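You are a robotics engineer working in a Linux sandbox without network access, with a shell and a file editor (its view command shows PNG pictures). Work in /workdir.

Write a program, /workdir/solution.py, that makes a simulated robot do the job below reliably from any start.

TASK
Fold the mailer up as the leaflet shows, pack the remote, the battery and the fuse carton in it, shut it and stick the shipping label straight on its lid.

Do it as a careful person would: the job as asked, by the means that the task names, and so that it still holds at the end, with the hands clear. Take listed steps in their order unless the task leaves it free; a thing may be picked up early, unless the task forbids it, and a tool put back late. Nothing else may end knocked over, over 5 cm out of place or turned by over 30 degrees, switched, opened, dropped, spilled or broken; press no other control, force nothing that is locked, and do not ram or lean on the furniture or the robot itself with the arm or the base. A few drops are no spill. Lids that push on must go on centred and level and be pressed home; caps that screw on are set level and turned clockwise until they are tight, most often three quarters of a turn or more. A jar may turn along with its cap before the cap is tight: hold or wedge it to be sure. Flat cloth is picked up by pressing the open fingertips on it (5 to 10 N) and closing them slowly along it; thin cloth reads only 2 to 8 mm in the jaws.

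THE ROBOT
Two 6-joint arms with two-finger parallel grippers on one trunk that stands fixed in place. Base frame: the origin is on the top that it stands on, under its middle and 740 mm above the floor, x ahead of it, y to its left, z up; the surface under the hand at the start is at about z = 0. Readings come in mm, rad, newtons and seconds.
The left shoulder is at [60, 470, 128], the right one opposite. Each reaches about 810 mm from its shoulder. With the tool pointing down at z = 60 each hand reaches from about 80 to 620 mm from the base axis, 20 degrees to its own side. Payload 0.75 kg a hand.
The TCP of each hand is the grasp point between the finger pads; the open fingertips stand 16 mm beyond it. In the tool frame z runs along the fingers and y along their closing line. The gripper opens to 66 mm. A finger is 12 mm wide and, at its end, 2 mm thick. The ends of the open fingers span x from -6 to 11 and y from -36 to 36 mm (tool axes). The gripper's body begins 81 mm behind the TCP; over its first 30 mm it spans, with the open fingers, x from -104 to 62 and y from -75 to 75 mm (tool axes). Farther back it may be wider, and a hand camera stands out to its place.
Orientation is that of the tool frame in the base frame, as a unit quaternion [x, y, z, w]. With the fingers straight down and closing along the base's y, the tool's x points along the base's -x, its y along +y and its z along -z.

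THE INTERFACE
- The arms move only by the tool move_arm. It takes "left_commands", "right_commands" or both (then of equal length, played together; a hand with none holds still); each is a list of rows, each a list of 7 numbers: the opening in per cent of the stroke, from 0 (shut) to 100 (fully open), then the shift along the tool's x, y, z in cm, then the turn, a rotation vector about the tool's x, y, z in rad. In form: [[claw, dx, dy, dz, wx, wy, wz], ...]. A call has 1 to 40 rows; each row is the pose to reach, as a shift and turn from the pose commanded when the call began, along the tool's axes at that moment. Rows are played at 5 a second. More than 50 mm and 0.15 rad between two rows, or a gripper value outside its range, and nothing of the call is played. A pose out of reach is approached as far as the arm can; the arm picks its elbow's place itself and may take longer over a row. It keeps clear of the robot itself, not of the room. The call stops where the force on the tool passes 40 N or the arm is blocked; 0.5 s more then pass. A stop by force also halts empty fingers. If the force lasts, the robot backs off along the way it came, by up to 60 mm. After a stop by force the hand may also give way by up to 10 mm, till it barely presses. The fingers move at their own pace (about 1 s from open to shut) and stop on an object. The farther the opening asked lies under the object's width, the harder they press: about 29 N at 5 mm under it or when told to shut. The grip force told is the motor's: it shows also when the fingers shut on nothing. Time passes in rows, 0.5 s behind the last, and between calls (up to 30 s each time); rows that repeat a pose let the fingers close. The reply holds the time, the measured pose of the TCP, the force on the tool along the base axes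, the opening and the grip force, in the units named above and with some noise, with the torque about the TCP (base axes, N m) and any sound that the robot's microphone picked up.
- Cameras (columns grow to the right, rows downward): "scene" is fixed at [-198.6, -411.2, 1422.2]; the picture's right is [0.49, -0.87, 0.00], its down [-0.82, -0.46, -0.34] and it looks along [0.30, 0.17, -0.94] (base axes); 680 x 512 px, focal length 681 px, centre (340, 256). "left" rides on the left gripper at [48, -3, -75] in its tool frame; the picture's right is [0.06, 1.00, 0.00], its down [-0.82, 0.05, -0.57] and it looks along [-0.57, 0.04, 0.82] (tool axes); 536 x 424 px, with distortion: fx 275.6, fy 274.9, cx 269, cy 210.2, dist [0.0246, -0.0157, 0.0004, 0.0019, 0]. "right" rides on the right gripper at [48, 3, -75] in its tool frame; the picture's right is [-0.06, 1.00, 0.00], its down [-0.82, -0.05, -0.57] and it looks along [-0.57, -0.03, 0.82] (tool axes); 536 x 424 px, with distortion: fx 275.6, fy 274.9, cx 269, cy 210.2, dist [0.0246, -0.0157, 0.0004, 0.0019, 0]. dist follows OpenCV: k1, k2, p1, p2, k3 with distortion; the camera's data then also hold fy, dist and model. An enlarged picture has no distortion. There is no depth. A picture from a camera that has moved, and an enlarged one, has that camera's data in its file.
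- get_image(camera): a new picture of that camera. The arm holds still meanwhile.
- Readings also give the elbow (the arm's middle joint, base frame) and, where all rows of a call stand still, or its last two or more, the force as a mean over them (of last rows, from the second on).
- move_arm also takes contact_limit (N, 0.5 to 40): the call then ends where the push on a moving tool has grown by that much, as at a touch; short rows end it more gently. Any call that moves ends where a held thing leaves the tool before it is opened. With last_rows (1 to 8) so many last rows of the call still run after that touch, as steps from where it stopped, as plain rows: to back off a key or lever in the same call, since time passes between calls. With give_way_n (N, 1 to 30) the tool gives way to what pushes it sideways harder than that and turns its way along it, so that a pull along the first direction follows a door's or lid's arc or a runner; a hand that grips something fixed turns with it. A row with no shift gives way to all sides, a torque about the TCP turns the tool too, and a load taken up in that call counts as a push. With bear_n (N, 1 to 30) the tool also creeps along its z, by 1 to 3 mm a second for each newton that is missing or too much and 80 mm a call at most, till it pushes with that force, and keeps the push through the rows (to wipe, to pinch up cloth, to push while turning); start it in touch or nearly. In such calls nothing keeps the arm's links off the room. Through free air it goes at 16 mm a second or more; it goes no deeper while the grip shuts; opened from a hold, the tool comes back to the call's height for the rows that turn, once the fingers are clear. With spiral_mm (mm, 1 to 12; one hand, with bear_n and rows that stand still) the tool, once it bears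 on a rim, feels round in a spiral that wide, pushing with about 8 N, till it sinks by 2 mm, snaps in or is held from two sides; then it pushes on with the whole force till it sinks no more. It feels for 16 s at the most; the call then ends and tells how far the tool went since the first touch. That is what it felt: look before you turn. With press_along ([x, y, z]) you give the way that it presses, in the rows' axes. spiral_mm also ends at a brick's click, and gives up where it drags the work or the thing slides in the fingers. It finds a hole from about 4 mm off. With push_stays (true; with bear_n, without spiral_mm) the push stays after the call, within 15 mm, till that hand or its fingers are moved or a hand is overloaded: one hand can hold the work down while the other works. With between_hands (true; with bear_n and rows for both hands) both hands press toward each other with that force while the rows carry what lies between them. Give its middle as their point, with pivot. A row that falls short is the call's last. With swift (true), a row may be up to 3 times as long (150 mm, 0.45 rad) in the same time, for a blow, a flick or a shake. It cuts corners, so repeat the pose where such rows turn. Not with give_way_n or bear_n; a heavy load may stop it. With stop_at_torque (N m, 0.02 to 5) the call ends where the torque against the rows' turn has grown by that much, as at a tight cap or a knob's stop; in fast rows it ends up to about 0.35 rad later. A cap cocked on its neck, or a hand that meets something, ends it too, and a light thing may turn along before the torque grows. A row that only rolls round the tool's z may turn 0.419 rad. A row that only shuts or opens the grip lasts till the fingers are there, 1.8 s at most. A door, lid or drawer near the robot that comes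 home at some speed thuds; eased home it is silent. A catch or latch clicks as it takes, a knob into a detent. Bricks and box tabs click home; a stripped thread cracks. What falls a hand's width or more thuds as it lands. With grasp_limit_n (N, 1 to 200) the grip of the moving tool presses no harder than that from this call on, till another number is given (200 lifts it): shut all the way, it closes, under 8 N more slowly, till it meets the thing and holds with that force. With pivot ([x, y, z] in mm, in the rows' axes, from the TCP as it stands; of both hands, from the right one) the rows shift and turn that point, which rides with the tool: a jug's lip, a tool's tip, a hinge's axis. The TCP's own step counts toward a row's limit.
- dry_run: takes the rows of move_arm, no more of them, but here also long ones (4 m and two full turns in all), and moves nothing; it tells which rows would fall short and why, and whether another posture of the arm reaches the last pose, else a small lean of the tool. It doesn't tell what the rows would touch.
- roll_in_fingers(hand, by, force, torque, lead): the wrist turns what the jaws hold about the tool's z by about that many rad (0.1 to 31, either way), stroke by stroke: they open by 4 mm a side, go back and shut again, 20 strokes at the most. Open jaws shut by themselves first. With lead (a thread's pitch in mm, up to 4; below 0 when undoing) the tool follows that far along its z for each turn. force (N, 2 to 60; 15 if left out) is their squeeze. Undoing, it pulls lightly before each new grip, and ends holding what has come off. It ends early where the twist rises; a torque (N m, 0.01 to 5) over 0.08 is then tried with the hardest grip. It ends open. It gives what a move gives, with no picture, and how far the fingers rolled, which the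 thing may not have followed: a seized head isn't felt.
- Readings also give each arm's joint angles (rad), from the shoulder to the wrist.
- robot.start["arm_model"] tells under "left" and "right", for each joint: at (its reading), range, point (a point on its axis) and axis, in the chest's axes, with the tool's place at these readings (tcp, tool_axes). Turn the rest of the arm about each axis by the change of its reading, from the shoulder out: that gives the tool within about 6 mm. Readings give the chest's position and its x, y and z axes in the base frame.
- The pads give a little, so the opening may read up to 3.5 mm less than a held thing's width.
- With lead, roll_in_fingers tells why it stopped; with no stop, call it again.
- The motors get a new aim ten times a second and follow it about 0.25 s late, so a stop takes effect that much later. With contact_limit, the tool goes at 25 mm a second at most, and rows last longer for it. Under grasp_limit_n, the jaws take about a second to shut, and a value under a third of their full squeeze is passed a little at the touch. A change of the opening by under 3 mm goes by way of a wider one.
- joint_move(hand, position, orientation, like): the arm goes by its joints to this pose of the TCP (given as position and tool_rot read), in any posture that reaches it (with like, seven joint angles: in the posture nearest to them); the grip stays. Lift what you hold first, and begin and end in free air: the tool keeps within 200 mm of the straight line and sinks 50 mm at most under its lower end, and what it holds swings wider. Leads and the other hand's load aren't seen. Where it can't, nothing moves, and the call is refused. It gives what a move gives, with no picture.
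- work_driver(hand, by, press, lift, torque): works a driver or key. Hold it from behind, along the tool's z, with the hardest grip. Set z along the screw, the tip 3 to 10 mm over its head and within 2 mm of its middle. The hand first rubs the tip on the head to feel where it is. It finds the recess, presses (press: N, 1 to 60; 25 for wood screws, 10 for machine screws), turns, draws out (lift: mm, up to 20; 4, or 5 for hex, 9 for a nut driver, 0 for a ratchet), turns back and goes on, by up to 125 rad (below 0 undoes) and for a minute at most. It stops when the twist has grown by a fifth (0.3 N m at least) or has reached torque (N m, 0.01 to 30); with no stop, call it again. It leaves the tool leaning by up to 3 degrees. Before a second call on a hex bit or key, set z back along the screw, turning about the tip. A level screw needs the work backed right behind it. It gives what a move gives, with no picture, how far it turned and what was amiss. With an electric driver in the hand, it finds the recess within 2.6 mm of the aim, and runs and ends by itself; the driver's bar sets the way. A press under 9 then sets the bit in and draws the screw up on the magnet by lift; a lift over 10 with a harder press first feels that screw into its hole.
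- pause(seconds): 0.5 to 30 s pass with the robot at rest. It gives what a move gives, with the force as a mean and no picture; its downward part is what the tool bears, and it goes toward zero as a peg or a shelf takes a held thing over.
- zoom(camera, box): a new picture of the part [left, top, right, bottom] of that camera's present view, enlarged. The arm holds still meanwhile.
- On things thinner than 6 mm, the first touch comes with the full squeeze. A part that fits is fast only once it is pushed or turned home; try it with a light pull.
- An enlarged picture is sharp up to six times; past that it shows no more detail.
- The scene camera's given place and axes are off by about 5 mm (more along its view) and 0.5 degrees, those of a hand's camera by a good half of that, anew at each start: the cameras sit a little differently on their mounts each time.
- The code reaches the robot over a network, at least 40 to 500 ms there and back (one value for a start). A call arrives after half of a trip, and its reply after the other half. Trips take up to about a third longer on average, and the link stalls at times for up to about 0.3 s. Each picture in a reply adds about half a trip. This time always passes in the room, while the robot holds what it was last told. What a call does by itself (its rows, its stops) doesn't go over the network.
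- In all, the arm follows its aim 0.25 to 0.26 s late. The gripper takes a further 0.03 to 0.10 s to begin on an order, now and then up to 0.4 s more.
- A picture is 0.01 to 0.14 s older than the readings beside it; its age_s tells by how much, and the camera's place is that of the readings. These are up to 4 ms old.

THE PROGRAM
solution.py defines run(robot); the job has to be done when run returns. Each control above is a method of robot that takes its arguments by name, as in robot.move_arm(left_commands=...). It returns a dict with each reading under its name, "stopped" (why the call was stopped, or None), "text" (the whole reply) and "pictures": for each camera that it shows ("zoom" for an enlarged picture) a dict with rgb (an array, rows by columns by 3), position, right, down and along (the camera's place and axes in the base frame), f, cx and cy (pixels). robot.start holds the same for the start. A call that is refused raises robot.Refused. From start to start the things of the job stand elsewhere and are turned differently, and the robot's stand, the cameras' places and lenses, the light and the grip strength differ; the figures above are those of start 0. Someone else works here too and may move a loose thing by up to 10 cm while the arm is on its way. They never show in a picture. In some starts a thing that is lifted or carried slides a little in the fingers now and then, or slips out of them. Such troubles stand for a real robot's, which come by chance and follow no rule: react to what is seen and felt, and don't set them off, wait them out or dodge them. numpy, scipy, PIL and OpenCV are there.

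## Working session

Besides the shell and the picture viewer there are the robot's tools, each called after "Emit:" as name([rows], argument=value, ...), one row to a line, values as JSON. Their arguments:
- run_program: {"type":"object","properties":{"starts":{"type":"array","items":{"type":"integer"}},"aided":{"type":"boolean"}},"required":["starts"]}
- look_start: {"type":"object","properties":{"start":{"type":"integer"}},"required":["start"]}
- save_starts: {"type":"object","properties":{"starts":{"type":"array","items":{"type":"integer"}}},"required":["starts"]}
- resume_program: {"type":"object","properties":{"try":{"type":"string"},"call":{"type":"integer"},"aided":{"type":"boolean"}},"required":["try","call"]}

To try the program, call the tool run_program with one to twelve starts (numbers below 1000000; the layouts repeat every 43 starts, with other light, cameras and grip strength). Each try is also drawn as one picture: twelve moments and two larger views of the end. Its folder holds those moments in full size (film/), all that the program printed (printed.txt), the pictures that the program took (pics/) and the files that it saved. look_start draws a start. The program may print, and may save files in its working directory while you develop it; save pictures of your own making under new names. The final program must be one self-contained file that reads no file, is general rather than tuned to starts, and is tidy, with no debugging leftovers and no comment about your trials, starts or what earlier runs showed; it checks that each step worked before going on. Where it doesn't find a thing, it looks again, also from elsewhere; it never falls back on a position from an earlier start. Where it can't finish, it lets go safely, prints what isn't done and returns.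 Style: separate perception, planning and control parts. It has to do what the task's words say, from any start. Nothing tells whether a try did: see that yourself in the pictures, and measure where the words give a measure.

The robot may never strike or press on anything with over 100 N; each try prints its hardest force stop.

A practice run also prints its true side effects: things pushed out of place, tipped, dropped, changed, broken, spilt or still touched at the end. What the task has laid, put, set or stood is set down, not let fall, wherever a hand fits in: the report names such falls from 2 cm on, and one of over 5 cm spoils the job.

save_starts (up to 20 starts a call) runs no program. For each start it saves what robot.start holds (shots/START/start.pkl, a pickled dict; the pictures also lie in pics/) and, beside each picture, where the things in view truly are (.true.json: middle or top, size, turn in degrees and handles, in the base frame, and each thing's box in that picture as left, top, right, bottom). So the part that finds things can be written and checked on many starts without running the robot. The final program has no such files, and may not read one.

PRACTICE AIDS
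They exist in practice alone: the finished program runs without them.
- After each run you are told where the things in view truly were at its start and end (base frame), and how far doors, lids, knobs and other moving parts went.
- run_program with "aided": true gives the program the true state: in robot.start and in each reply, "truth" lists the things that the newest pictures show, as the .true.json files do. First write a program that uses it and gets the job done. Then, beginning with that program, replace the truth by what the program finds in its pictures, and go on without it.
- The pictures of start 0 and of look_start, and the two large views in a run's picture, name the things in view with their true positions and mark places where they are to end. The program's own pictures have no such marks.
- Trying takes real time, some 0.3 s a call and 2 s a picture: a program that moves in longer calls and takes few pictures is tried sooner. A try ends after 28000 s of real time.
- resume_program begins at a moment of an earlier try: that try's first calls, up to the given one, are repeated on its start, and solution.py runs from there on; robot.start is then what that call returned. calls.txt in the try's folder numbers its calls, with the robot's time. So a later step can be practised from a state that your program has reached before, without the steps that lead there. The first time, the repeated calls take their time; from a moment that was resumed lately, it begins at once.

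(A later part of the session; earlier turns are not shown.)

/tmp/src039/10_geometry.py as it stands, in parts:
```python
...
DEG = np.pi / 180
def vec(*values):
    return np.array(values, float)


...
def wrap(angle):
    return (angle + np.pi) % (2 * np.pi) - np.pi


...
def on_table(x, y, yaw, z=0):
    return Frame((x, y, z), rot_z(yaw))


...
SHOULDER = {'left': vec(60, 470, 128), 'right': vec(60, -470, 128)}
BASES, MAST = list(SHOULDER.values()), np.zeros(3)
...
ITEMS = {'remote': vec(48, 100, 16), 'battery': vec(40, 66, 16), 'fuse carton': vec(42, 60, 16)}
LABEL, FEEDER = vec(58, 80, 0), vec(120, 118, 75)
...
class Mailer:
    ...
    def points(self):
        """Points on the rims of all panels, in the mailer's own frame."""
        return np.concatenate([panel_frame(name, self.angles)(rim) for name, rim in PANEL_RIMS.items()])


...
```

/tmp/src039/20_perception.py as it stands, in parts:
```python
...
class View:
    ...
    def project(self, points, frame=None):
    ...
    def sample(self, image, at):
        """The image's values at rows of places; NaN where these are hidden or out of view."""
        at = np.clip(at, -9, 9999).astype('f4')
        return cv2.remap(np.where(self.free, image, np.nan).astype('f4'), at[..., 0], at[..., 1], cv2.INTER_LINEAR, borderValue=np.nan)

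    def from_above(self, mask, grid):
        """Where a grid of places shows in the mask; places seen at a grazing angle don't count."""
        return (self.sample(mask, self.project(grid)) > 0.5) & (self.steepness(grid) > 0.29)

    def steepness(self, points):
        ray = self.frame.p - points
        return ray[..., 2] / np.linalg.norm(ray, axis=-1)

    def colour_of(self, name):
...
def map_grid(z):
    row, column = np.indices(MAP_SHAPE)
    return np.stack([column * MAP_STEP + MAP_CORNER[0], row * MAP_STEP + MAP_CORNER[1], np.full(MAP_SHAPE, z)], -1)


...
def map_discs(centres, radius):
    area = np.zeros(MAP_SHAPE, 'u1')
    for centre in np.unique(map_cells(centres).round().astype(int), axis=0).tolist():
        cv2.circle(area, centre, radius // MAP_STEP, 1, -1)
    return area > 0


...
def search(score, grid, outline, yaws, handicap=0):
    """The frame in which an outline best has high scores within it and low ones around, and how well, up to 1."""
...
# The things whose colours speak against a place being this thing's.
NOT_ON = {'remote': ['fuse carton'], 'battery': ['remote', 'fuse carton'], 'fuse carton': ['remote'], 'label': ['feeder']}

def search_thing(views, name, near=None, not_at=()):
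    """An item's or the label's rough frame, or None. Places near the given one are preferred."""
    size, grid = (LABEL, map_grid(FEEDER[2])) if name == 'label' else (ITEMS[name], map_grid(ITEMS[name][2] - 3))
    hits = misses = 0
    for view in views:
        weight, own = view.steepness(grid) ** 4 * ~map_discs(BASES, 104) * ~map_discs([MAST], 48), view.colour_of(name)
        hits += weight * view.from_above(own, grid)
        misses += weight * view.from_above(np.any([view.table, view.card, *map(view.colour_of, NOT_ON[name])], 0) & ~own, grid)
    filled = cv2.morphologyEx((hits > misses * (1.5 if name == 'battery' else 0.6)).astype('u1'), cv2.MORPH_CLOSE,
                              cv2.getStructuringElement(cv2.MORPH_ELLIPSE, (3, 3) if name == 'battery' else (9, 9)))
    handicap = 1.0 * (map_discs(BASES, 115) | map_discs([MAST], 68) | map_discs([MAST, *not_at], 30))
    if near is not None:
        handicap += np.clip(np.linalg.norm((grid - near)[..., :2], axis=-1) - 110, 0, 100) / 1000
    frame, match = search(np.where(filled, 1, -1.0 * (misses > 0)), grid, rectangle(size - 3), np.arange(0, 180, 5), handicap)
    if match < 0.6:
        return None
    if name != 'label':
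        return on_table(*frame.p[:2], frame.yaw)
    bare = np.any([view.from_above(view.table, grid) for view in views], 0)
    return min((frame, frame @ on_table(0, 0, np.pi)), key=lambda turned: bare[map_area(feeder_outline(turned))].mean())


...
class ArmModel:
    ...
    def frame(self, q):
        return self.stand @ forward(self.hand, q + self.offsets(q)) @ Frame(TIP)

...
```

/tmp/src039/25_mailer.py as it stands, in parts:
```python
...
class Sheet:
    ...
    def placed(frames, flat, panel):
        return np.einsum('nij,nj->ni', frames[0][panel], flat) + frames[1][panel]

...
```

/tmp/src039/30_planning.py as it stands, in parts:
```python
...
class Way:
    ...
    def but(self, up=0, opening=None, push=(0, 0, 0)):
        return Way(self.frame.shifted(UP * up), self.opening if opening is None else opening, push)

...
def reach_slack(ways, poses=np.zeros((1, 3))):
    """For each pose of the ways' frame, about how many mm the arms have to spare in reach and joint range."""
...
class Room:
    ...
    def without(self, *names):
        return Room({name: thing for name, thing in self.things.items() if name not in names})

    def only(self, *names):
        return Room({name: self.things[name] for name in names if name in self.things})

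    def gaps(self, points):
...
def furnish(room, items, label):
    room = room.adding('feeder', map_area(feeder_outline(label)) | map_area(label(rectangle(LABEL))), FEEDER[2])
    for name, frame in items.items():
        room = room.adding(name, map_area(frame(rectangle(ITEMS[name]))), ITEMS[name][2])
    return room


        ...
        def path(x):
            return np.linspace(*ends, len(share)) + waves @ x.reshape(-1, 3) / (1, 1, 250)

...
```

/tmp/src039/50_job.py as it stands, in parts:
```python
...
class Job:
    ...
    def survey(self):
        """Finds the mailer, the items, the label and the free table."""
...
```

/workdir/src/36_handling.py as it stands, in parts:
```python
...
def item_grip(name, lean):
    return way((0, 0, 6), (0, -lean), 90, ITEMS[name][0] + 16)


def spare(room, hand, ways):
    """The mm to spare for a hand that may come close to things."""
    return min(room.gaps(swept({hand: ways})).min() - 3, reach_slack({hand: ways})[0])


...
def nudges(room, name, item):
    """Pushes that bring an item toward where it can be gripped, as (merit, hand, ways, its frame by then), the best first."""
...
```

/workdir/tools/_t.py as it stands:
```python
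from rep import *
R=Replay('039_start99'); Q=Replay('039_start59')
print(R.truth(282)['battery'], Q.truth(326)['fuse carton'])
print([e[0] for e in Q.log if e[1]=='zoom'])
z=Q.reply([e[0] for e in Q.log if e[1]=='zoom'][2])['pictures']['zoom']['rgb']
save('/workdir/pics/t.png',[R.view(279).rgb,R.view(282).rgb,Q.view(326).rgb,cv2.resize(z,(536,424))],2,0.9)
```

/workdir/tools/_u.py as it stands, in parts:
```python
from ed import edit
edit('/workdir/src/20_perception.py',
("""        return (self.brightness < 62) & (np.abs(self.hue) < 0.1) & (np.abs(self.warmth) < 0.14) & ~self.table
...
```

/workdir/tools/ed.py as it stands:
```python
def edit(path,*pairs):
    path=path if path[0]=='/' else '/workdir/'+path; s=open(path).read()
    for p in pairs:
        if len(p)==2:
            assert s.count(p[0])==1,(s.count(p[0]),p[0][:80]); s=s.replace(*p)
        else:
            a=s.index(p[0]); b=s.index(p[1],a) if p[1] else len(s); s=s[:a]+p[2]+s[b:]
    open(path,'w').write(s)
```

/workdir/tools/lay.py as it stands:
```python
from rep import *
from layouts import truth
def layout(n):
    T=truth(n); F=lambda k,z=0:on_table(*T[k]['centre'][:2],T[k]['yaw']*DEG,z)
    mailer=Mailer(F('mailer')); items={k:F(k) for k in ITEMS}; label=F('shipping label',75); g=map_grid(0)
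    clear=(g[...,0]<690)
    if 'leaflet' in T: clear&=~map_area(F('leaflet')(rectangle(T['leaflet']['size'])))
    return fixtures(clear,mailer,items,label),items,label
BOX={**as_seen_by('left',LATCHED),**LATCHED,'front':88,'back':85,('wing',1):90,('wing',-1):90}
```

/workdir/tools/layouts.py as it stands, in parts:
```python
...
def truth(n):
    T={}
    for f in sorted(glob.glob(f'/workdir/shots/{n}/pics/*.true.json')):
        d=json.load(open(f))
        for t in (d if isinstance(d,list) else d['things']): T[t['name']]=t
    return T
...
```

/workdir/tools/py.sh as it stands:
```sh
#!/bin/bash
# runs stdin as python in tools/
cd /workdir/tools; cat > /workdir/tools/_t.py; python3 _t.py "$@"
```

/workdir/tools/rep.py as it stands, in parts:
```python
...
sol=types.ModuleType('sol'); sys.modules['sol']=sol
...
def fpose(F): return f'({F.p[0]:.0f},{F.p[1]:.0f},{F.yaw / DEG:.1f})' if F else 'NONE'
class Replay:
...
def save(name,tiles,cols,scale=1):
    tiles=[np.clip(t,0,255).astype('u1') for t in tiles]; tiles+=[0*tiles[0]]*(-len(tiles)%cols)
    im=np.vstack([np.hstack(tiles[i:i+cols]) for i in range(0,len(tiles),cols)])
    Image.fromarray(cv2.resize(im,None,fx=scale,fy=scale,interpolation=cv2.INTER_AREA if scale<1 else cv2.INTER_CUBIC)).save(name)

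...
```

View /workdir/pics/t.png

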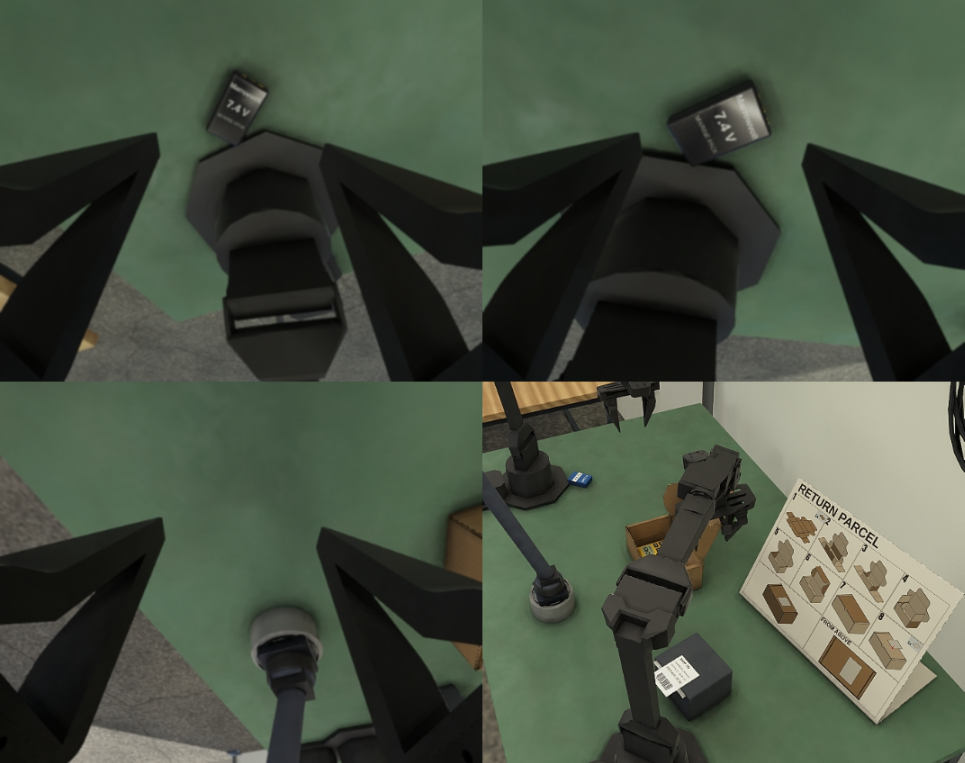

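```bash
cd /workdir && head -12 runs/039_start59/out.txt; python3 - <<'E'
import sys; sys.path.insert(0,'tools')
from layouts import truth
import numpy as np
o=[]
for n in range(43):
    T=truth(n)
    for k in ('remote','battery','fuse carton'):
        if k not in T: continue
        c=np.array(T[k]['centre'][:2]); s=np.array([60,470*np.sign(c[1])]); d=c-s
        if np.linalg.norm(d)<215: o.append((round(np.linalg.norm(d)),n,k,c.tolist(),'bearing',round(np.degrees(np.arctan2(d[1],d[0]))),'short axis vs radial',round((T[k]['yaw']-np.degrees(np.arctan2(d[1],d[0]))+90)%180-90)))
for x in sorted(o): print(*x)
E
```

```text
calib 10 / 10 (243,33,-76.1) gauge (-1,1,0.5)
survey rem err(1,4,3.5) bat err(-3,3,-2.5) fus err(262,25,-70.5) lab err(-2,3,-7.5)
@17 set_up
  slide to [285.  75. -83.]
  #26 53s (288,75,-83.3) d(0,3,-0.3) 
calib 6 / 6 (289,76,-83.3) gauge (-2,1,0.5)
@35 raise_front
  by right slack 8
  #49 107s (292,77,-83.4) d(-1,4,-0.0) F86 feR-8 feL-8
@49 raise_back
  by left slack 10
  #69 164s (294,76,-82.6) d(2,2,0.8) F80 B80 L2 wL11
138 13 battery [196.0, 446.0] bearing -10 short axis vs radial 45
141 16 fuse carton [196.0, 431.0] bearing -16 short axis vs radial 61
147 34 battery [92.0, 327.0] bearing -77 short axis vs radial 64
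150 26 remote [131.0, 338.0] bearing -62 short axis vs radial -12
155 40 battery [114.0, 325.0] bearing -70 short axis vs radial -81
161 20 remote [206.0, 402.0] bearing -25 short axis vs radial 66
162 21 battery [131.0, 324.0] bearing -64 short axis vs radial -68
173 28 fuse carton [208.0, 381.0] bearing -31 short axis vs radial 49
174 4 fuse carton [160.0, 328.0] bearing -55 short axis vs radial 39
176 12 battery [186.0, 347.0] bearing -44 short axis vs radial 15
177 5 battery [232.0, -427.0] bearing 14 short axis vs radial -48
182 11 battery [242.0, 473.0] bearing 1 short axis vs radial -90
182 32 battery [86.0, 290.0] bearing -82 short axis vs radial 18
186 11 remote [214.0, 365.0] bearing -34 short axis vs radial -45
186 31 remote [207.0, 356.0] bearing -38 short axis vs radial 0
186 39 fuse carton [230.0, 546.0] bearing 24 short axis vs radial 63
191 9 battery [125.0, 290.0] bearing -70 short axis vs radial -56
193 6 fuse carton [253.0, 478.0] bearing 2 short axis vs radial 69
198 39 remote [113.0, 279.0] bearing -74 short axis vs radial 11
198 42 fuse carton [234.0, 376.0] bearing -28 short axis vs radial 65
199 17 battery [112.0, 278.0] bearing -75 short axis vs radial -33
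204 40 fuse carton [259.0, 515.0] bearing 13 short axis vs radial 77
207 38 fuse carton [255.0, 400.0] bearing -20 short axis vs radial 40
210 14 battery [184.0, 300.0] bearing -54 short axis vs radial -50
214 25 battery [269.0, 426.0] bearing -12 short axis vs radial 79
214 32 fuse carton [252.0, 375.0] bearing -26 short axis vs radial 77
215 22 fuse carton [160.0, 280.0] bearing -62 short axis vs radial 13
```

```bash
cd /workdir && cat tools/surv.py; cat tools/cases.py | head -30; tools/py.sh <<'E'
from rep import *
import rep
Q=Replay('039_start59')
job=Job(Q); got={}
def st(views,name,near=None,not_at=()):
    got[name]=list(views); return search_thing(views,name,near,not_at)
sol.search_thing=st
S=[]
def se(score,grid,*a): r=search(score,grid,*a); S.append((score,r)); return r
sol.search=se
job.survey()
views=got['fuse carton']; S.clear(); search_thing(views,'fuse carton'); print(fpose(S[0][1][0]),S[0][1][1])
for v in views[-2:]: search_thing([v],'fuse carton'); print(fpose(S[-1][1][0]),S[-1][1][1])
tiles=[np.dstack([(s[0]+1)*120]*3) for s in S]
g=map_grid(13)
for i,v in enumerate(views):
    at=v.project(vec(196,431,16)); m=v.from_above(v.colour_of('fuse carton'),g); print(i,at,m.sum(), (m&map_discs([vec(196,431,0)],40)).sum())
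v=views[-1]; tiles.append(np.dstack([np.nan_to_num(v.sample(v.rgb[...,c],v.project(g))) for c in range(3)]))
save('/workdir/pics/t.png',tiles,4,1.2)
E
```

```text
from rep import *
tiles=[]
for d in sys.argv[1:]:
    r=Replay(d); job=Job(r); keep=[]; os_=Job.search
    job.search=lambda n,v:(keep.append(v),os_(job,n,v))[1]; t=time.time()
    try: job.survey()
    except AssertionError: print(d,'needs more views',len(keep)); continue
    print(d.split('/')[-1],*(n[:3]+fpose(r.err(n,F,17)) for n,F in {**job.items,'label':job.label}.items()),f'{time.time()-t:.0f}s')
    continue
    g=map_grid(8); S=np.array([[v.sample(v.rgb[...,c],v.project(g)) for c in range(3)] for v in keep[0]])
    import warnings; warnings.simplefilter('ignore'); im=np.nan_to_num(np.moveaxis(np.nanmedian(S,0),0,-1))*1.3
    for n,(h,D) in job.room.things.items(): im[abs(D-2)<3]=(255,0,0) if n=='tall' else (255,255,255)
    tiles.append(im.transpose(1,0,2)[::-1,::-1])

from rep import *
M=[]; os_=sol.search
def s2(*a): r=os_(*a); M.append(r[1]); return r
sol.search=s2
E={}
for d,n,name,was,pic,frame,mount,width,T,vis in pickle.load(open('/tmp/cases.pkl','rb')):
    v=View(pic,frame)
    for f in both_fingers(FINGER,width): v.hide((frame@mount.inverse())(f))
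    F=find_thing(v,name,T.p)
    if F is None: print(d,n,name,'NONE',was,round(M[-1],2),v.project(T.p)); continue
    D=T.inverse()@F; e=(*D.p[:2],wrap(2*D.yaw)/2/DEG,M[-1]); E.setdefault(name,[]).append(e)
    if np.abs(e[:3]).max()>3.5: print(d,n,name,was,np.round(e,2))
for k,v in E.items(): print(k,len(v),np.median(np.abs(v),0),np.sort(np.array(v)[:,3]*100)[:6])
(28,228,155.0) 0.7412140369415283
(200,416,140.0) 0.6193353533744812
(200,416,140.0) 0.616314172744751
0 [438.5 102.9] 129 129
1 [795.5  77.3] 0 0
2 [ 15231.8 -70698.4] 0 0
3 [505.8 225.2] 0 0
4 [  31. -401.] 0 0
5 [326.4 319.6] 110 92
6 [-490.8 -430.1] 41 0
7 [176.8 297.6] 128 85
8 [152.2 202.7] 1 0
9 [-121.2  192.2] 0 0
10 [138.7 129. ] 170 162
11 [138.7 129. ] 170 162
```

View /workdir/pics/t.png

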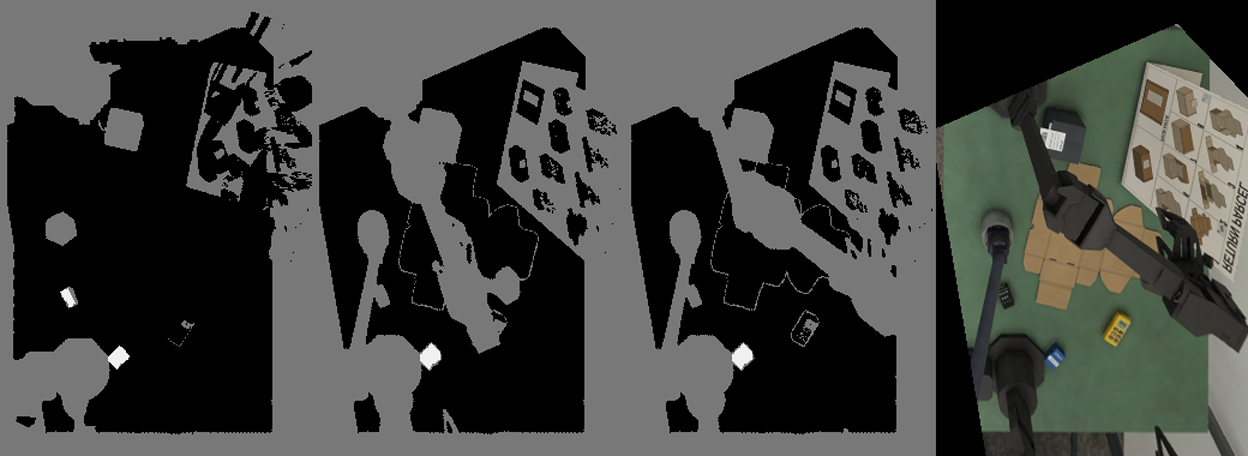

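```bash
cd /workdir && tools/py.sh <<'E'
from ed import edit
edit('src/20_perception.py',
("'fuse carton': ['remote'], 'label'","'fuse carton': ['remote', 'feeder'], 'label'"),
("    size, grid = (LABEL","    filled = ","""    size = ITEMS.get(name, LABEL)
    foot, grid = map(map_grid, [FEEDER[2]] * 2 if name == 'label' else (3, size[2] - 2))
    hits = misses = 0
    for view in views:
        weight, own = view.steepness(grid) ** 4 * ~map_discs(BASES, 100) * ~map_discs([MAST], 48), view.colour_of(name)
        foreign = np.any([view.table, view.card, *map(view.colour_of, NOT_ON[name])], 0) & ~own
        empty = view.from_above(foreign, grid) | view.from_above(view.table & ~own, foot)
        hits += weight * (view.from_above(own, grid) & ~empty)
        misses += weight * empty
"""),
("    if match < 0.6:","    if match < (0.6 if name == 'battery' else 0.5):"))
E
ls -d runs/03[3-9]*/log.pkl | tr '\n' ' '; ls /tmp/cases.pkl; cd tools; (python3 cases.py > /tmp/c.txt 2>&1 &); python3 surv.py $(for d in ../runs/03[3-9]*; do grep -q ^survey $d/out.txt && echo $d; done); cat /tmp/c.txt
```

```text
runs/033_start0/log.pkl runs/033_start13/log.pkl runs/033_start15/log.pkl runs/033_start2/log.pkl runs/033_start22/log.pkl runs/033_start39/log.pkl runs/033_start5/log.pkl runs/033_start7/log.pkl runs/034_start39/log.pkl runs/034_start56/log.pkl runs/034_start58/log.pkl runs/034_start65/log.pkl runs/036_start46/log.pkl runs/036_start47/log.pkl runs/036_start49/log.pkl runs/036_start51/log.pkl runs/037_start52/log.pkl runs/037_start53/log.pkl runs/037_start55/log.pkl runs/037_start90/log.pkl runs/038_start53/log.pkl runs/038_start55/log.pkl runs/038_start57/log.pkl runs/038_start60/log.pkl runs/038_start82/log.pkl runs/038_start90/log.pkl runs/039_start125/log.pkl runs/039_start133/log.pkl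 runs/039_start48/log.pkl runs/039_start59/log.pkl runs/039_start89/log.pkl runs/039_start99/log.pkl /tmp/cases.pkl
033_start0 rem(1,-1,0.9) bat(-0,0,-1.1) fus(-1,2,-0.1) lab(-0,6,1.9) 6s
033_start13 rem(-1,0,-1.8) bat(0,3,0.2) fus(1,3,-7.8) lab(-0,-0,4.2) 5s
033_start15 rem(-4,-0,-1.4) bat(1,0,-3.4) fus(-0,-1,3.6) lab(-0,3,-0.4) 5s
033_start2 rem(1,2,3.0) bat(0,-0,3.0) fus(1,-0,-8.0) lab(-3,1,-5.0) 5s
033_start22 rem(-3,4,5.8) bat(0,0,1.8) fus(2,-2,4.8) lab(2,0,1.8) 5s
033_start39 rem(-4,-0,2.7) bat(-1,2,0.7) fus(-4,1,2.7) lab(0,2,-7.3) 5s
033_start5 rem(1,1,-4.9) bat(1,-2,-0.9) fus(1,-2,-0.9) lab(-4,0,-0.9) 5s
033_start7 rem(5,-1,1.8) bat(-0,-0,-1.2) fus(6,-0,9.8) lab(1,0,3.8) 5s
034_start39 rem(-4,-1,2.6) bat(-1,1,0.6) fus(-3,1,2.6) lab(0,3,-7.4) 6s
034_start56 rem(-2,-0,-2.0) bat(0,3,0.0) fus(1,3,-8.0) lab(-1,1,-1.0) 5s
034_start58 rem(-0,0,-1.6) bat(2,2,-3.6) fus(0,-0,3.4) lab(-2,0,-0.6) 5s
034_start65 rem(-4,2,5.7) bat(1,2,1.7) fus(0,1,-0.3) lab(-1,-3,-3.3) 5s
036_start46 rem(2,-1,3.2) bat(-0,2,2.2) fus(1,-2,3.2) lab(0,3,-1.8) 5s
036_start47 rem(-1,-2,2.1) bat(3,-1,-1.9) fus(-1,-1,1.1) lab(1,0,-2.9) 5s
036_start49 rem(1,-3,-2.9) bat(2,2,-4.9) fus(5,0,-10.9) lab(-3,0,-5.9) 5s
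036_start51 rem(-2,0,1.8) bat(1,0,-0.2) fus(1,2,3.8) lab(0,-5,-3.2) 4s
037_start52 rem(-0,-5,2.2) bat(1,-1,1.2) fus(0,0,-0.8) lab(-0,-0,0.2) 4s
037_start53 rem(-4,-3,-2.3) bat(-3,5,-2.3) fus(-5,1,-0.3) lab(0,-0,-0.3) 4s
037_start55 rem(1,0,0.2) bat(-2,1,4.2) fus(-0,-0,2.2) lab(0,3,-1.8) 5s
037_start90 rem(-0,-3,2.0) bat(1,-0,-2.0) fus(-1,-1,1.0) lab(-2,-1,-3.0) 5s
038_start53 rem(-2,-6,2.7) bat(-0,1,2.7) fus(-5,1,-0.3) lab(-0,-0,-0.3) 5s
038_start55 rem(1,1,0.1) bat(-2,1,4.1) fus(-0,-1,2.1) lab(0,2,-1.9) 5s
038_start57 rem(1,-1,4.0) bat(-1,-2,-1.0) fus(0,2,-3.0) lab(1,-1,-1.0) 5s
038_start60 rem(1,-1,0.4) bat(-1,2,3.4) fus(-1,1,1.4) lab(1,2,2.4) 5s
038_start82 rem(-0,-2,2.8) bat(0,-2,0.8) fus(-3,2,2.8) lab(0,3,-7.2) 5s
038_start90 rem(-0,-3,2.1) bat(1,-1,-1.9) fus(-1,0,1.1) lab(-2,0,-2.9) 4s
039_start125 rem(-2,3,-2.5) bat(0,1,0.5) fus(-3,0,2.5) lab(-1,2,-7.5) 5s
039_start133 rem(-0,0,2.4) bat(0,1,3.4) fus(-2,-1,1.4) lab(-3,2,-2.6) 5s
039_start48 rem(-0,-1,-4.8) bat(1,-4,-0.8) fus(-1,-2,-0.8) lab(-3,3,-0.8) 5s
039_start59 rem(3,-2,-1.5) bat(1,5,-2.5) fus(2,-1,-5.5) lab(-2,2,-7.5) 5s
039_start89 rem(2,-0,2.9) bat(4,3,1.9) fus(-2,0,2.9) lab(-3,-1,-2.1) 5s
039_start99 rem(-3,0,-2.3) bat(2,4,-0.3) fus(-1,-1,-8.3) lab(-1,-4,3.7) 5s
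034_start39 113 remote NONE NONE 0.42 [391.  278.9]
034_start39 120 remote NONE NONE 0.19 [410.1 241.5]
034_start39 127 remote NONE NONE 0.16 [429.1 200.8]
034_start39 134 remote NONE NONE 0.4 [460.5 166.1]
034_start39 141 remote NONE NONE 0.41 [464.1 165.7]
034_start39 148 remote NONE NONE 0.4 [465.  166.6]
036_start46 22 remote err(-1,-6,-0.1) [ 0.5 -3.9  0.4  0.8]
036_start49 22 remote err(-1,-5,1.0) [-0.8 -4.3  0.7  0.8]
037_start53 32 remote err(1,-2,-0.7) [ 3.7 -1.4 -0.1  0.9]
038_start90 39 battery NONE NONE 0.33 [ 23.1 220.3]
038_start90 45 battery NONE NONE 0.33 [ 22.5 218.7]
038_start90 51 battery NONE NONE 0.33 [ 23.1 219.8]
038_start90 57 battery NONE NONE 0.32 [ 22.6 220.7]
038_start90 63 battery NONE NONE 0.32 [ 23.3 221. ]
038_start90 69 battery NONE NONE 0.33 [ 23.3 220.7]
038_start90 75 battery NONE NONE 0.32 [ 23.3 220.4]
038_start90 81 battery NONE NONE 0.33 [ 23.1 220.7]
038_start90 87 battery NONE NONE 0.32 [ 21.9 220.8]
038_start90 93 battery NONE NONE 0.32 [ 20.7 219.3]
remote 76 [0.7 1.2 0.2 0.9] [58.7 66.6 71.9 72.6 73.2 73.6]
fuse carton 20 [0.7 0.7 0.2 0.9] [85.8 86.6 87.3 88.1 88.2 88.4]
battery 52 [0.7 0.7 0.8 0.9] [87.6 88.9 89.  89.1 89.1 89.4]grep: ../runs/035_start0/out.txt: No such file or directory
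```

```bash
cd /workdir && tools/py.sh <<'E'
from lay import *
for n,name in((13,'battery'),(16,'fuse carton'),(34,'battery'),(26,'remote'),(40,'battery'),(20,'remote')):
    fixed,items,label=layout(n); it=items[name]; o=[]
    for k,f in enumerate((it,it@on_table(0,0,np.pi))):
        for lean in(10,19):
            W=[item_grip(name,lean).but(up).placed(f) for up in(0,40)]; P=np.concatenate([w.points() for w in W])
            cam=wrap(W[0].frame.yaw-np.arctan2(*(it.p-SHOULDER['left'])[1::-1]))/DEG
            o.append(f"cam{cam:.0f} l{lean} pl{fixed.only('plates').gaps(P).min():.0f} b{fixed.only('bases').gaps(P).min():.0f} r{reach_slack({'left':W})[0]:.0f}")
    print(n,*o,sep=' | ')
    room=furnish(fixed,items,label); N=nudges(room,name,it)
    print('    nudges',[(round(m),fpose(p),round(spare(room.without(name),h,w))) for m,h,w,p in N[:2]])
R=Replay('039_start99')
for n in(281,283): r=R.byn[n][3]; print(r['left_joint angles'],r['left_position'],r['left_elbow'])
print(R.byn[283][3]['text'][:400])
E
```

```text
13 | cam-45 l10 pl-4 b-39 r14 | cam-45 l19 pl-6 b-52 r6 | cam135 l10 pl-2 b-8 r38 | cam135 l19 pl-2 b5 r49
    nudges [(-81, '(245,480,-145.0)', -22), (-82, '(286,509,-145.0)', -22)]
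16 | cam-29 l10 pl-3 b-59 r12 | cam-29 l19 pl-5 b-65 r0 | cam151 l10 pl8 b-9 r42 | cam151 l19 pl10 b8 r55
    nudges [(-24, '(238,473,-135.0)', -8), (-25, '(274,509,-135.0)', -8)]
34 | cam-26 l10 pl7 b-60 r13 | cam-26 l19 pl4 b-66 r1 | cam154 l10 pl15 b-1 r45 | cam154 l19 pl18 b16 r58
    nudges [(28, '(150,314,167.0)', 5), (23, '(199,302,167.0)', 5)]
26 | cam78 l10 pl-4 b-28 r28 | cam78 l19 pl-6 b-28 r28 | cam-102 l10 pl-0 b-22 r36 | cam-102 l19 pl-1 b-15 r41
    nudges [(26, '(25,308,-74.0)', 8), (20, '(25,308,-74.0)', 14)]
40 | cam-171 l10 pl30 b13 r50 | cam-171 l19 pl35 b28 r65 | cam9 l10 pl16 b-73 r5 | cam9 l19 pl11 b-90 r-0
    nudges [(49, '(210,378,29.0)', 18), (47, '(210,378,29.0)', 16)]
20 | cam-24 l10 pl12 b-56 r19 | cam-24 l19 pl8 b-61 r6 | cam156 l10 pl25 b15 r52 | cam156 l19 pl31 b29 r66
    nudges [(45, '(251,441,-139.0)', 17), (43, '(251,441,-139.0)', 15)]
[0.117, -0.628, 0.0, 2.536, 0.044, 1.227, -2.89] [214.4, 443.3, 107.0] [-68.8, 483.1, 405.6]
[0.255, -0.478, 0.0, 2.543, -0.03, 1.213, -1.703] [208.5, 437.2, 81.8] [-23.4, 491.7, 422.0]
time_s: 681.5
left_position: [208.5, 437.2, 81.8]
left_tool_rot: [0.831, 0.552, -0.035, -0.059]
left_force: [1.0, 0.5, 2.6]
left_moment: [0.02, 0.17, 0.07]
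left_width: 56.0
left_gripper_force: 0.0
left_joint angles: [0.255, -0.478, 0.0, 2.543, -0.03, 1.213, -1.703]
left_elbow: [-23.4, 491.7, 422.0]
left hand out of reach, approached as far as the arm can: row 10 (row 10: the arm would meet the rob
```

```bash
cd /workdir && for d in runs/03[789]*; do grep -B2 -A2 'passed its limit' $d/moves.txt | cut -c1-150 | sed "s/^/${d:5} /" | grep -v 'stopped in row.*XX'; done | sed 's/(the readings.*//' | head -60
```

```text
037_start55 #191 438s pull_upright:1186 r[98 23 37] e[2. 7.9 6.6] F[0 4 13] w3 | [264, 84, 2] -83 t0 F85 B75 beR94 feR85 oL76 rL44 iL63 beL85 feL87
037_start55 #192 440s roll_side:1225 l[-67 -1 61] e[13.5 1.3 19.7] F[-3 -5 22] w44 | [264, 84, 2] -83 t0 F85 B76 beR92 feR84 oL91 rL4 iL107 beL106 feL100
037_start55    >> 193 ['stopped in row 3 (left hand): the force on the tool passed its limit at 42 N 
037_start55 #193 441s roll_side:1226 l[-67 -1 61] e[0. 0. 0.] F[-4 -1 2] w47 | [264, 84, 2] -83 t0 F85 B76 beR93 feR83 oL90 rL19 iL93 beL104 feL90
037_start55 #194 444s let_go:1694 l[-65 -2 171] e[2.1 -1.1 1.2] F[0 1 -3] w59 r[100 24 165] e[-0.1 1.1 -4.5] F[0 -1 -3] w15 | [261, 66, 2] -78 t0 F85 B73 T-8 beR7
037_start90 #45 94s slide l[-166 -75 131] e[-1.8 -0.4 0.8] F[2 4 1] w0 r[165 75 131] e[0.9 -0.3 0.5] F[-1 0 2] w0 | [183, 84, 2] -116 t0 
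037_start90 #46 96s slide l[-167 -75 15] e[-2.9 0.1 -1.1] F[2 0 4] w0 r[164 75 18] e[0.2 -0.2 2.1] F[-2 -1 4] w0 | [183, 84, 2] -116 t0 
037_start90    >> 47 ['stopped in row 9 (left hand): the force on the tool passed its limit at 40 N 
037_start90 #47 99s slide l[-163 -71 1] e[0. 0. 0.] F[2 1 0] w0 r[158 67 0] e[0. 0. 0.] F[-5 -2 5] w0 | [183, 84, 2] -116 t0 
037_start90 #48 102s let_go:1694 l[-162 -75 169] e[1.2 -4.5 -0.6] F[0 0 -5] w12 r[160 67 168] e[1.8 0.5 -1.6] F[0 0 -4] w12 | [183, 84, 2] -116 t0 
037_start90 --
037_start90 #68 153s slide l[-163 -77 131] e[0.7 -2.1 1.1] F[2 4 2] w0 r[166 77 127] e[2.1 2. -3.5] F[2 -1 1] w0 | [183, 84, 2] -116 t0 
037_start90 #69 155s slide l[-166 -77 15] e[-2.4 -2.4 -1.4] F[0 0 3] w0 r[167 76 14] e[2.5 1.2 -1.7] F[-1 0 2] w0 | [183, 84, 2] -116 t0 
037_start90    >> 70 ['stopped in row 9 (left hand): the force on the tool passed its limit at 40 N 
037_start90 #70 157s slide l[-160 -72 0] e[0. 0. 0.] F[3 3 -1] w0 r[160 71 0] e[0. 0. 0.] F[-5 -4 4] w0 | [183, 84, 2] -116 t0 
037_start90 #71 161s let_go:1694 l[-158 -74 172] e[2. -1.5 1.6] F[0 0 -4] w12 r[161 71 169] e[1.2 0.1 -1. ] F[0 -1 -3] w12 | [183, 84, 2] -116 t0 
037_start90 --
037_start90 #78 184s slide l[-163 -77 133] e[0.6 -1.7 3.1] F[1 4 3] w0 r[165 76 128] e[1. 0.7 -1.9] F[0 0 3] w0 | [183, 84, 2] -116 t0 
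037_start90 #79 186s slide l[-163 -77 17] e[1.4 -1.6 0.6] F[0 2 4] w0 r[165 76 15] e[1.4 1.1 -1.3] F[-1 0 3] w0 | [183, 84, 2] -116 t0 
037_start90    >> 80 ['stopped in row 9 (left hand): the force on the tool passed its limit at 40 N 
037_start90 #80 189s slide l[-159 -70 1] e[0. 0. 0.] F[3 3 -1] w0 r[158 68 0] e[0. 0. 0.] F[-5 -2 5] w0 | [183, 84, 2] -116 t0 
037_start90 #81 193s let_go:1694 l[-159 -71 173] e[0.4 -0.7 2.8] F[0 0 -4] w12 r[159 67 169] e[1. -1.3 -1.2] F[0 -1 -3] w12 | [183, 84, 2] -116 t0 
037_start90 --
037_start90 #88 216s slide l[-163 -75 133] e[0.9 -0.1 2.5] F[2 4 2] w0 r[165 76 127] e[0.9 0.7 -2.9] F[1 0 0] w0 | [183, 84, 2] -116 t0 
037_start90 #89 218s slide l[-165 -76 17] e[-0.7 -0.7 1. ] F[1 1 3] w0 r[164 75 17] e[0.5 0.2 0.5] F[-1 -1 2] w0 | [183, 84, 2] -116 t0 
037_start90    >> 90 ['stopped in row 10 (left hand): the force on the tool passed its limit at 40 N 
037_start90 #90 220s slide l[-157 -68 1] e[0. 0. 0.] F[1 3 0] w0 r[157 68 -1] e[0. 0. 0.] F[-8 -3 2] w0 | [183, 84, 2] -116 t0 
037_start90 #91 224s let_go:1694 l[-156 -68 171] e[1.5 -0.2 1. ] F[0 1 -5] w12 r[158 69 168] e[0.8 1. -1.6] F[-1 0 -4] w12 | [184, 85, 2] -116 t0 
037_start90 --
037_start90 #98 248s slide l[-164 -75 132] e[0.1 -0.2 1.9] F[3 4 2] w0 r[165 76 128] e[1.3 0.8 -1.7] F[0 -1 3] w0 | [184, 85, 2] -116 t0 
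037_start90 #99 250s slide l[-164 -76 16] e[-0. -0.9 -0.4] F[1 1 4] w0 r[166 77 15] e[2.2 1.9 -0.7] F[-1 0 4] w0 | [184, 85, 2] -116 t0 
037_start90    >> 100 ['stopped in row 10 (left hand): the force on the tool passed its limit at 40 N 
037_start90 #100 252s slide l[-159 -70 0] e[0. 0. 0.] F[1 3 -1] w0 r[157 65 0] e[0. 0. 0.] F[-8 -3 3] w0 | [184, 85, 2] -116 t0 
037_start90 #101 256s let_go:1694 l[-159 -69 174] e[0.1 0.9 3.6] F[1 -1 -4] w12 r[157 64 168] e[0.3 -1. -1.6] F[0 0 -5] w12 | [185, 87, 2] -116 t0 
037_start90 --
037_start90 #245 613s roll_side:1226 l[-75 0 64] e[19.5 2.2 29.5] F[15 1 26] w43 | [309, 57, 2] -82 t0 F84 B84 beR81 feR67 oL82 iL112 beL103 feL88 wL13
037_start90 #246 614s roll_side:1227 l[-75 0 64] e[19.6 2.2 29. ] F[14 0 25] w42 | [309, 57, 2] -82 t0 F84 B85 beR81 feR67 oL81 iL113 beL100 feL88 wL13
037_start90    >> 247 ['stopped in row 2 (left hand): the force on the tool passed its limit at 40 N 
037_start90 #247 616s roll_side:1228 l[-76 0 63] e[0. 0. 0.] F[1 -1 4] w48 | [309, 57, 2] -82 t0 F84 B86 beR81 feR66 oL79 rL30 iL87 beL101 feL88 wL13
037_start90 #248 619s let_go:1694 l[-74 0 176] e[1.6 -0.2 6. ] F[0 -1 -5] w60 r[91 16 169] e[-4.8 -0.4 -0.6] F[0 -1 -3] w12 | [310, 47, 2] -82 t0 F84 B81 beR78 fe
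038_start55 #320 705s fold_wing:1295 r[51 -13 131] e[0.2 0.6 0.3] F[1 1 2] w66 l[-6 -13 93] e[-0.8 -0.1 -1.4] F[-6 -4 -1] w0 | [306, 22, 2] -83 t0 F89 B91 oR90 rR
038_start55 #321 706s fold_wing:1296 l[-9 -5 20] e[-4. 7.7 5.5] F[0 3 14] w0 | [305, 23, 2] -83 t0 F89 B91 oR90 rR81 iR98 beR90 feR90 wR111 iL97 feL90
038_start55    >> 322 ['stopped in row 4 (left hand): the force on the tool passed its limit at 42 N 
038_start55 #322 708s fold_wing:1296 l[-5 -4 20] e[0. 0. 0.] F[2 1 2] w0 | [305, 23, 2] -83 t0 F89 B91 oR90 rR81 iR98 beR90 feR90 wR111 iL97 feL90
038_start55 #323 712s let_go:1750 l[-3 -8 173] e[2. -3.9 2.9] F[-8 -3 -5] w12 r[52 -15 164] e[0.3 0.9 -5.5] F[0 0 -4] w66 | [307, 24, 2] -82 t0 F89 B91 oR90 rR81 
039_start125 #377 909s hold_box:1301 r[98 -11 73] e[3.2 -1.2 -2.4] F[5 1 18] w0 | [249, 95, 2] -65 t0 F89 B84 L-16 T-6 oR90 rR81 iR99 beR91 feR90 wR88
039_start125 #378 915s crease_lid:1350 l[43 -96 83] e[-0.5 0.9 -1.9] F[-6 3 1] w0 r[103 -19 44] e[8.3 -8.5 -30.8] F[2 -3 1] w0 | [211, 69, 2] -59 t0 F89 B91 L86 T-
039_start125    >> 379 ['stopped in row 7 (left hand): the force on the tool passed its limit at 45 N 
039_start125 #379 917s crease_lid:1352 l[51 -98 78] e[0. 0. 0.] F[1 1 3] w0 r[104 -19 44] e[0. 0. 0.] F[0 2 0] w0 | [207, 64, 2] -54 t0 F89 B91 L88 T-10 oR90 rR81 
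039_start125 #380 920s let_go:1803 l[51 -99 171] e[-0.9 -1. 1. ] F[1 0 -4] w12 r[102 -19 173] e[-2.3 -0.3 2.9] F[0 0 -4] w12 | [198, 64, 2] -50 t0 F89 B91 L53 T-9 
039_start133 #46 94s slide l[-4 -136 11] e[-3.9 0.5 -4.8] F[1 0 3] w0 r[166 81 12] e[1.7 5.6 -3.6] F[-2 0 3] w0 | [183, 84, 2] -116 t0 
039_start133 #47 97s slide l[-3 -123 -1] e[-3.4 0.2 -0.8] F[-2 -2 2] w0 r[156 66 -2] e[2.7 1.6 -1.5] F[1 0 0] w0 | [184, 84, 2] -117 t0 
039_start133    >> 48 ['stopped in row 4 (left hand): the force on the tool passed its limit at 40 N 
039_start133 #48 98s slide l[2 -112 0] e[0. 0. 0.] F[2 2 -1] w0 r[143 89 -1] e[0. 0. 0.] F[-5 6 6] w0 | [198, 81, 2] -114 t0 
039_start133 #49 102s let_go:1803 l[2 -117 171] e[-0.2 -5. 1. ] F[0 -1 -4] w12 r[147 80 171] e[4.4 -8.8 1.3] F[0 0 -4] w12 | [196, 85, 2] -114 t0 
039_start99 #19 36s slide l[-167 74 127] e[-2.7 -1.1 -3.3] F[0 1 4] w0 r[165 -74 123] e[1.1 1.2 -6.6] F[1 0 2] w0 | [183, 47, 2] -107 t0 
039_start99 #20 38s slide l[-167 75 14] e[-3.5 -0.2 -1.8] F[0 0 2] w0 r[165 -71 10] e[1. 4.5 -6.4] F[-1 -1 3] w0 | [183, 47, 2] -107 t0 
039_start99    >> 21 ['stopped in row 10 (right hand): the force on the tool passed its limit at 40 N 
039_start99 #21 41s slide l[-160 66 0] e[0. 0. 0.] F[0 0 0] w0 r[157 -68 2] e[0. 0. 0.] F[-3 -1 -1] w0 | [185, 47, 2] -107 t0 
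039_start99 #22 45s let_go:1803 l[-157 66 171] e[2.9 -0. 1.1] F[0 1 -4] w12 r[160 -72 173] e[3.3 -3.5 2.7] F[0 1 -4] w12 | [183, 48, 2] -107 t0 
```

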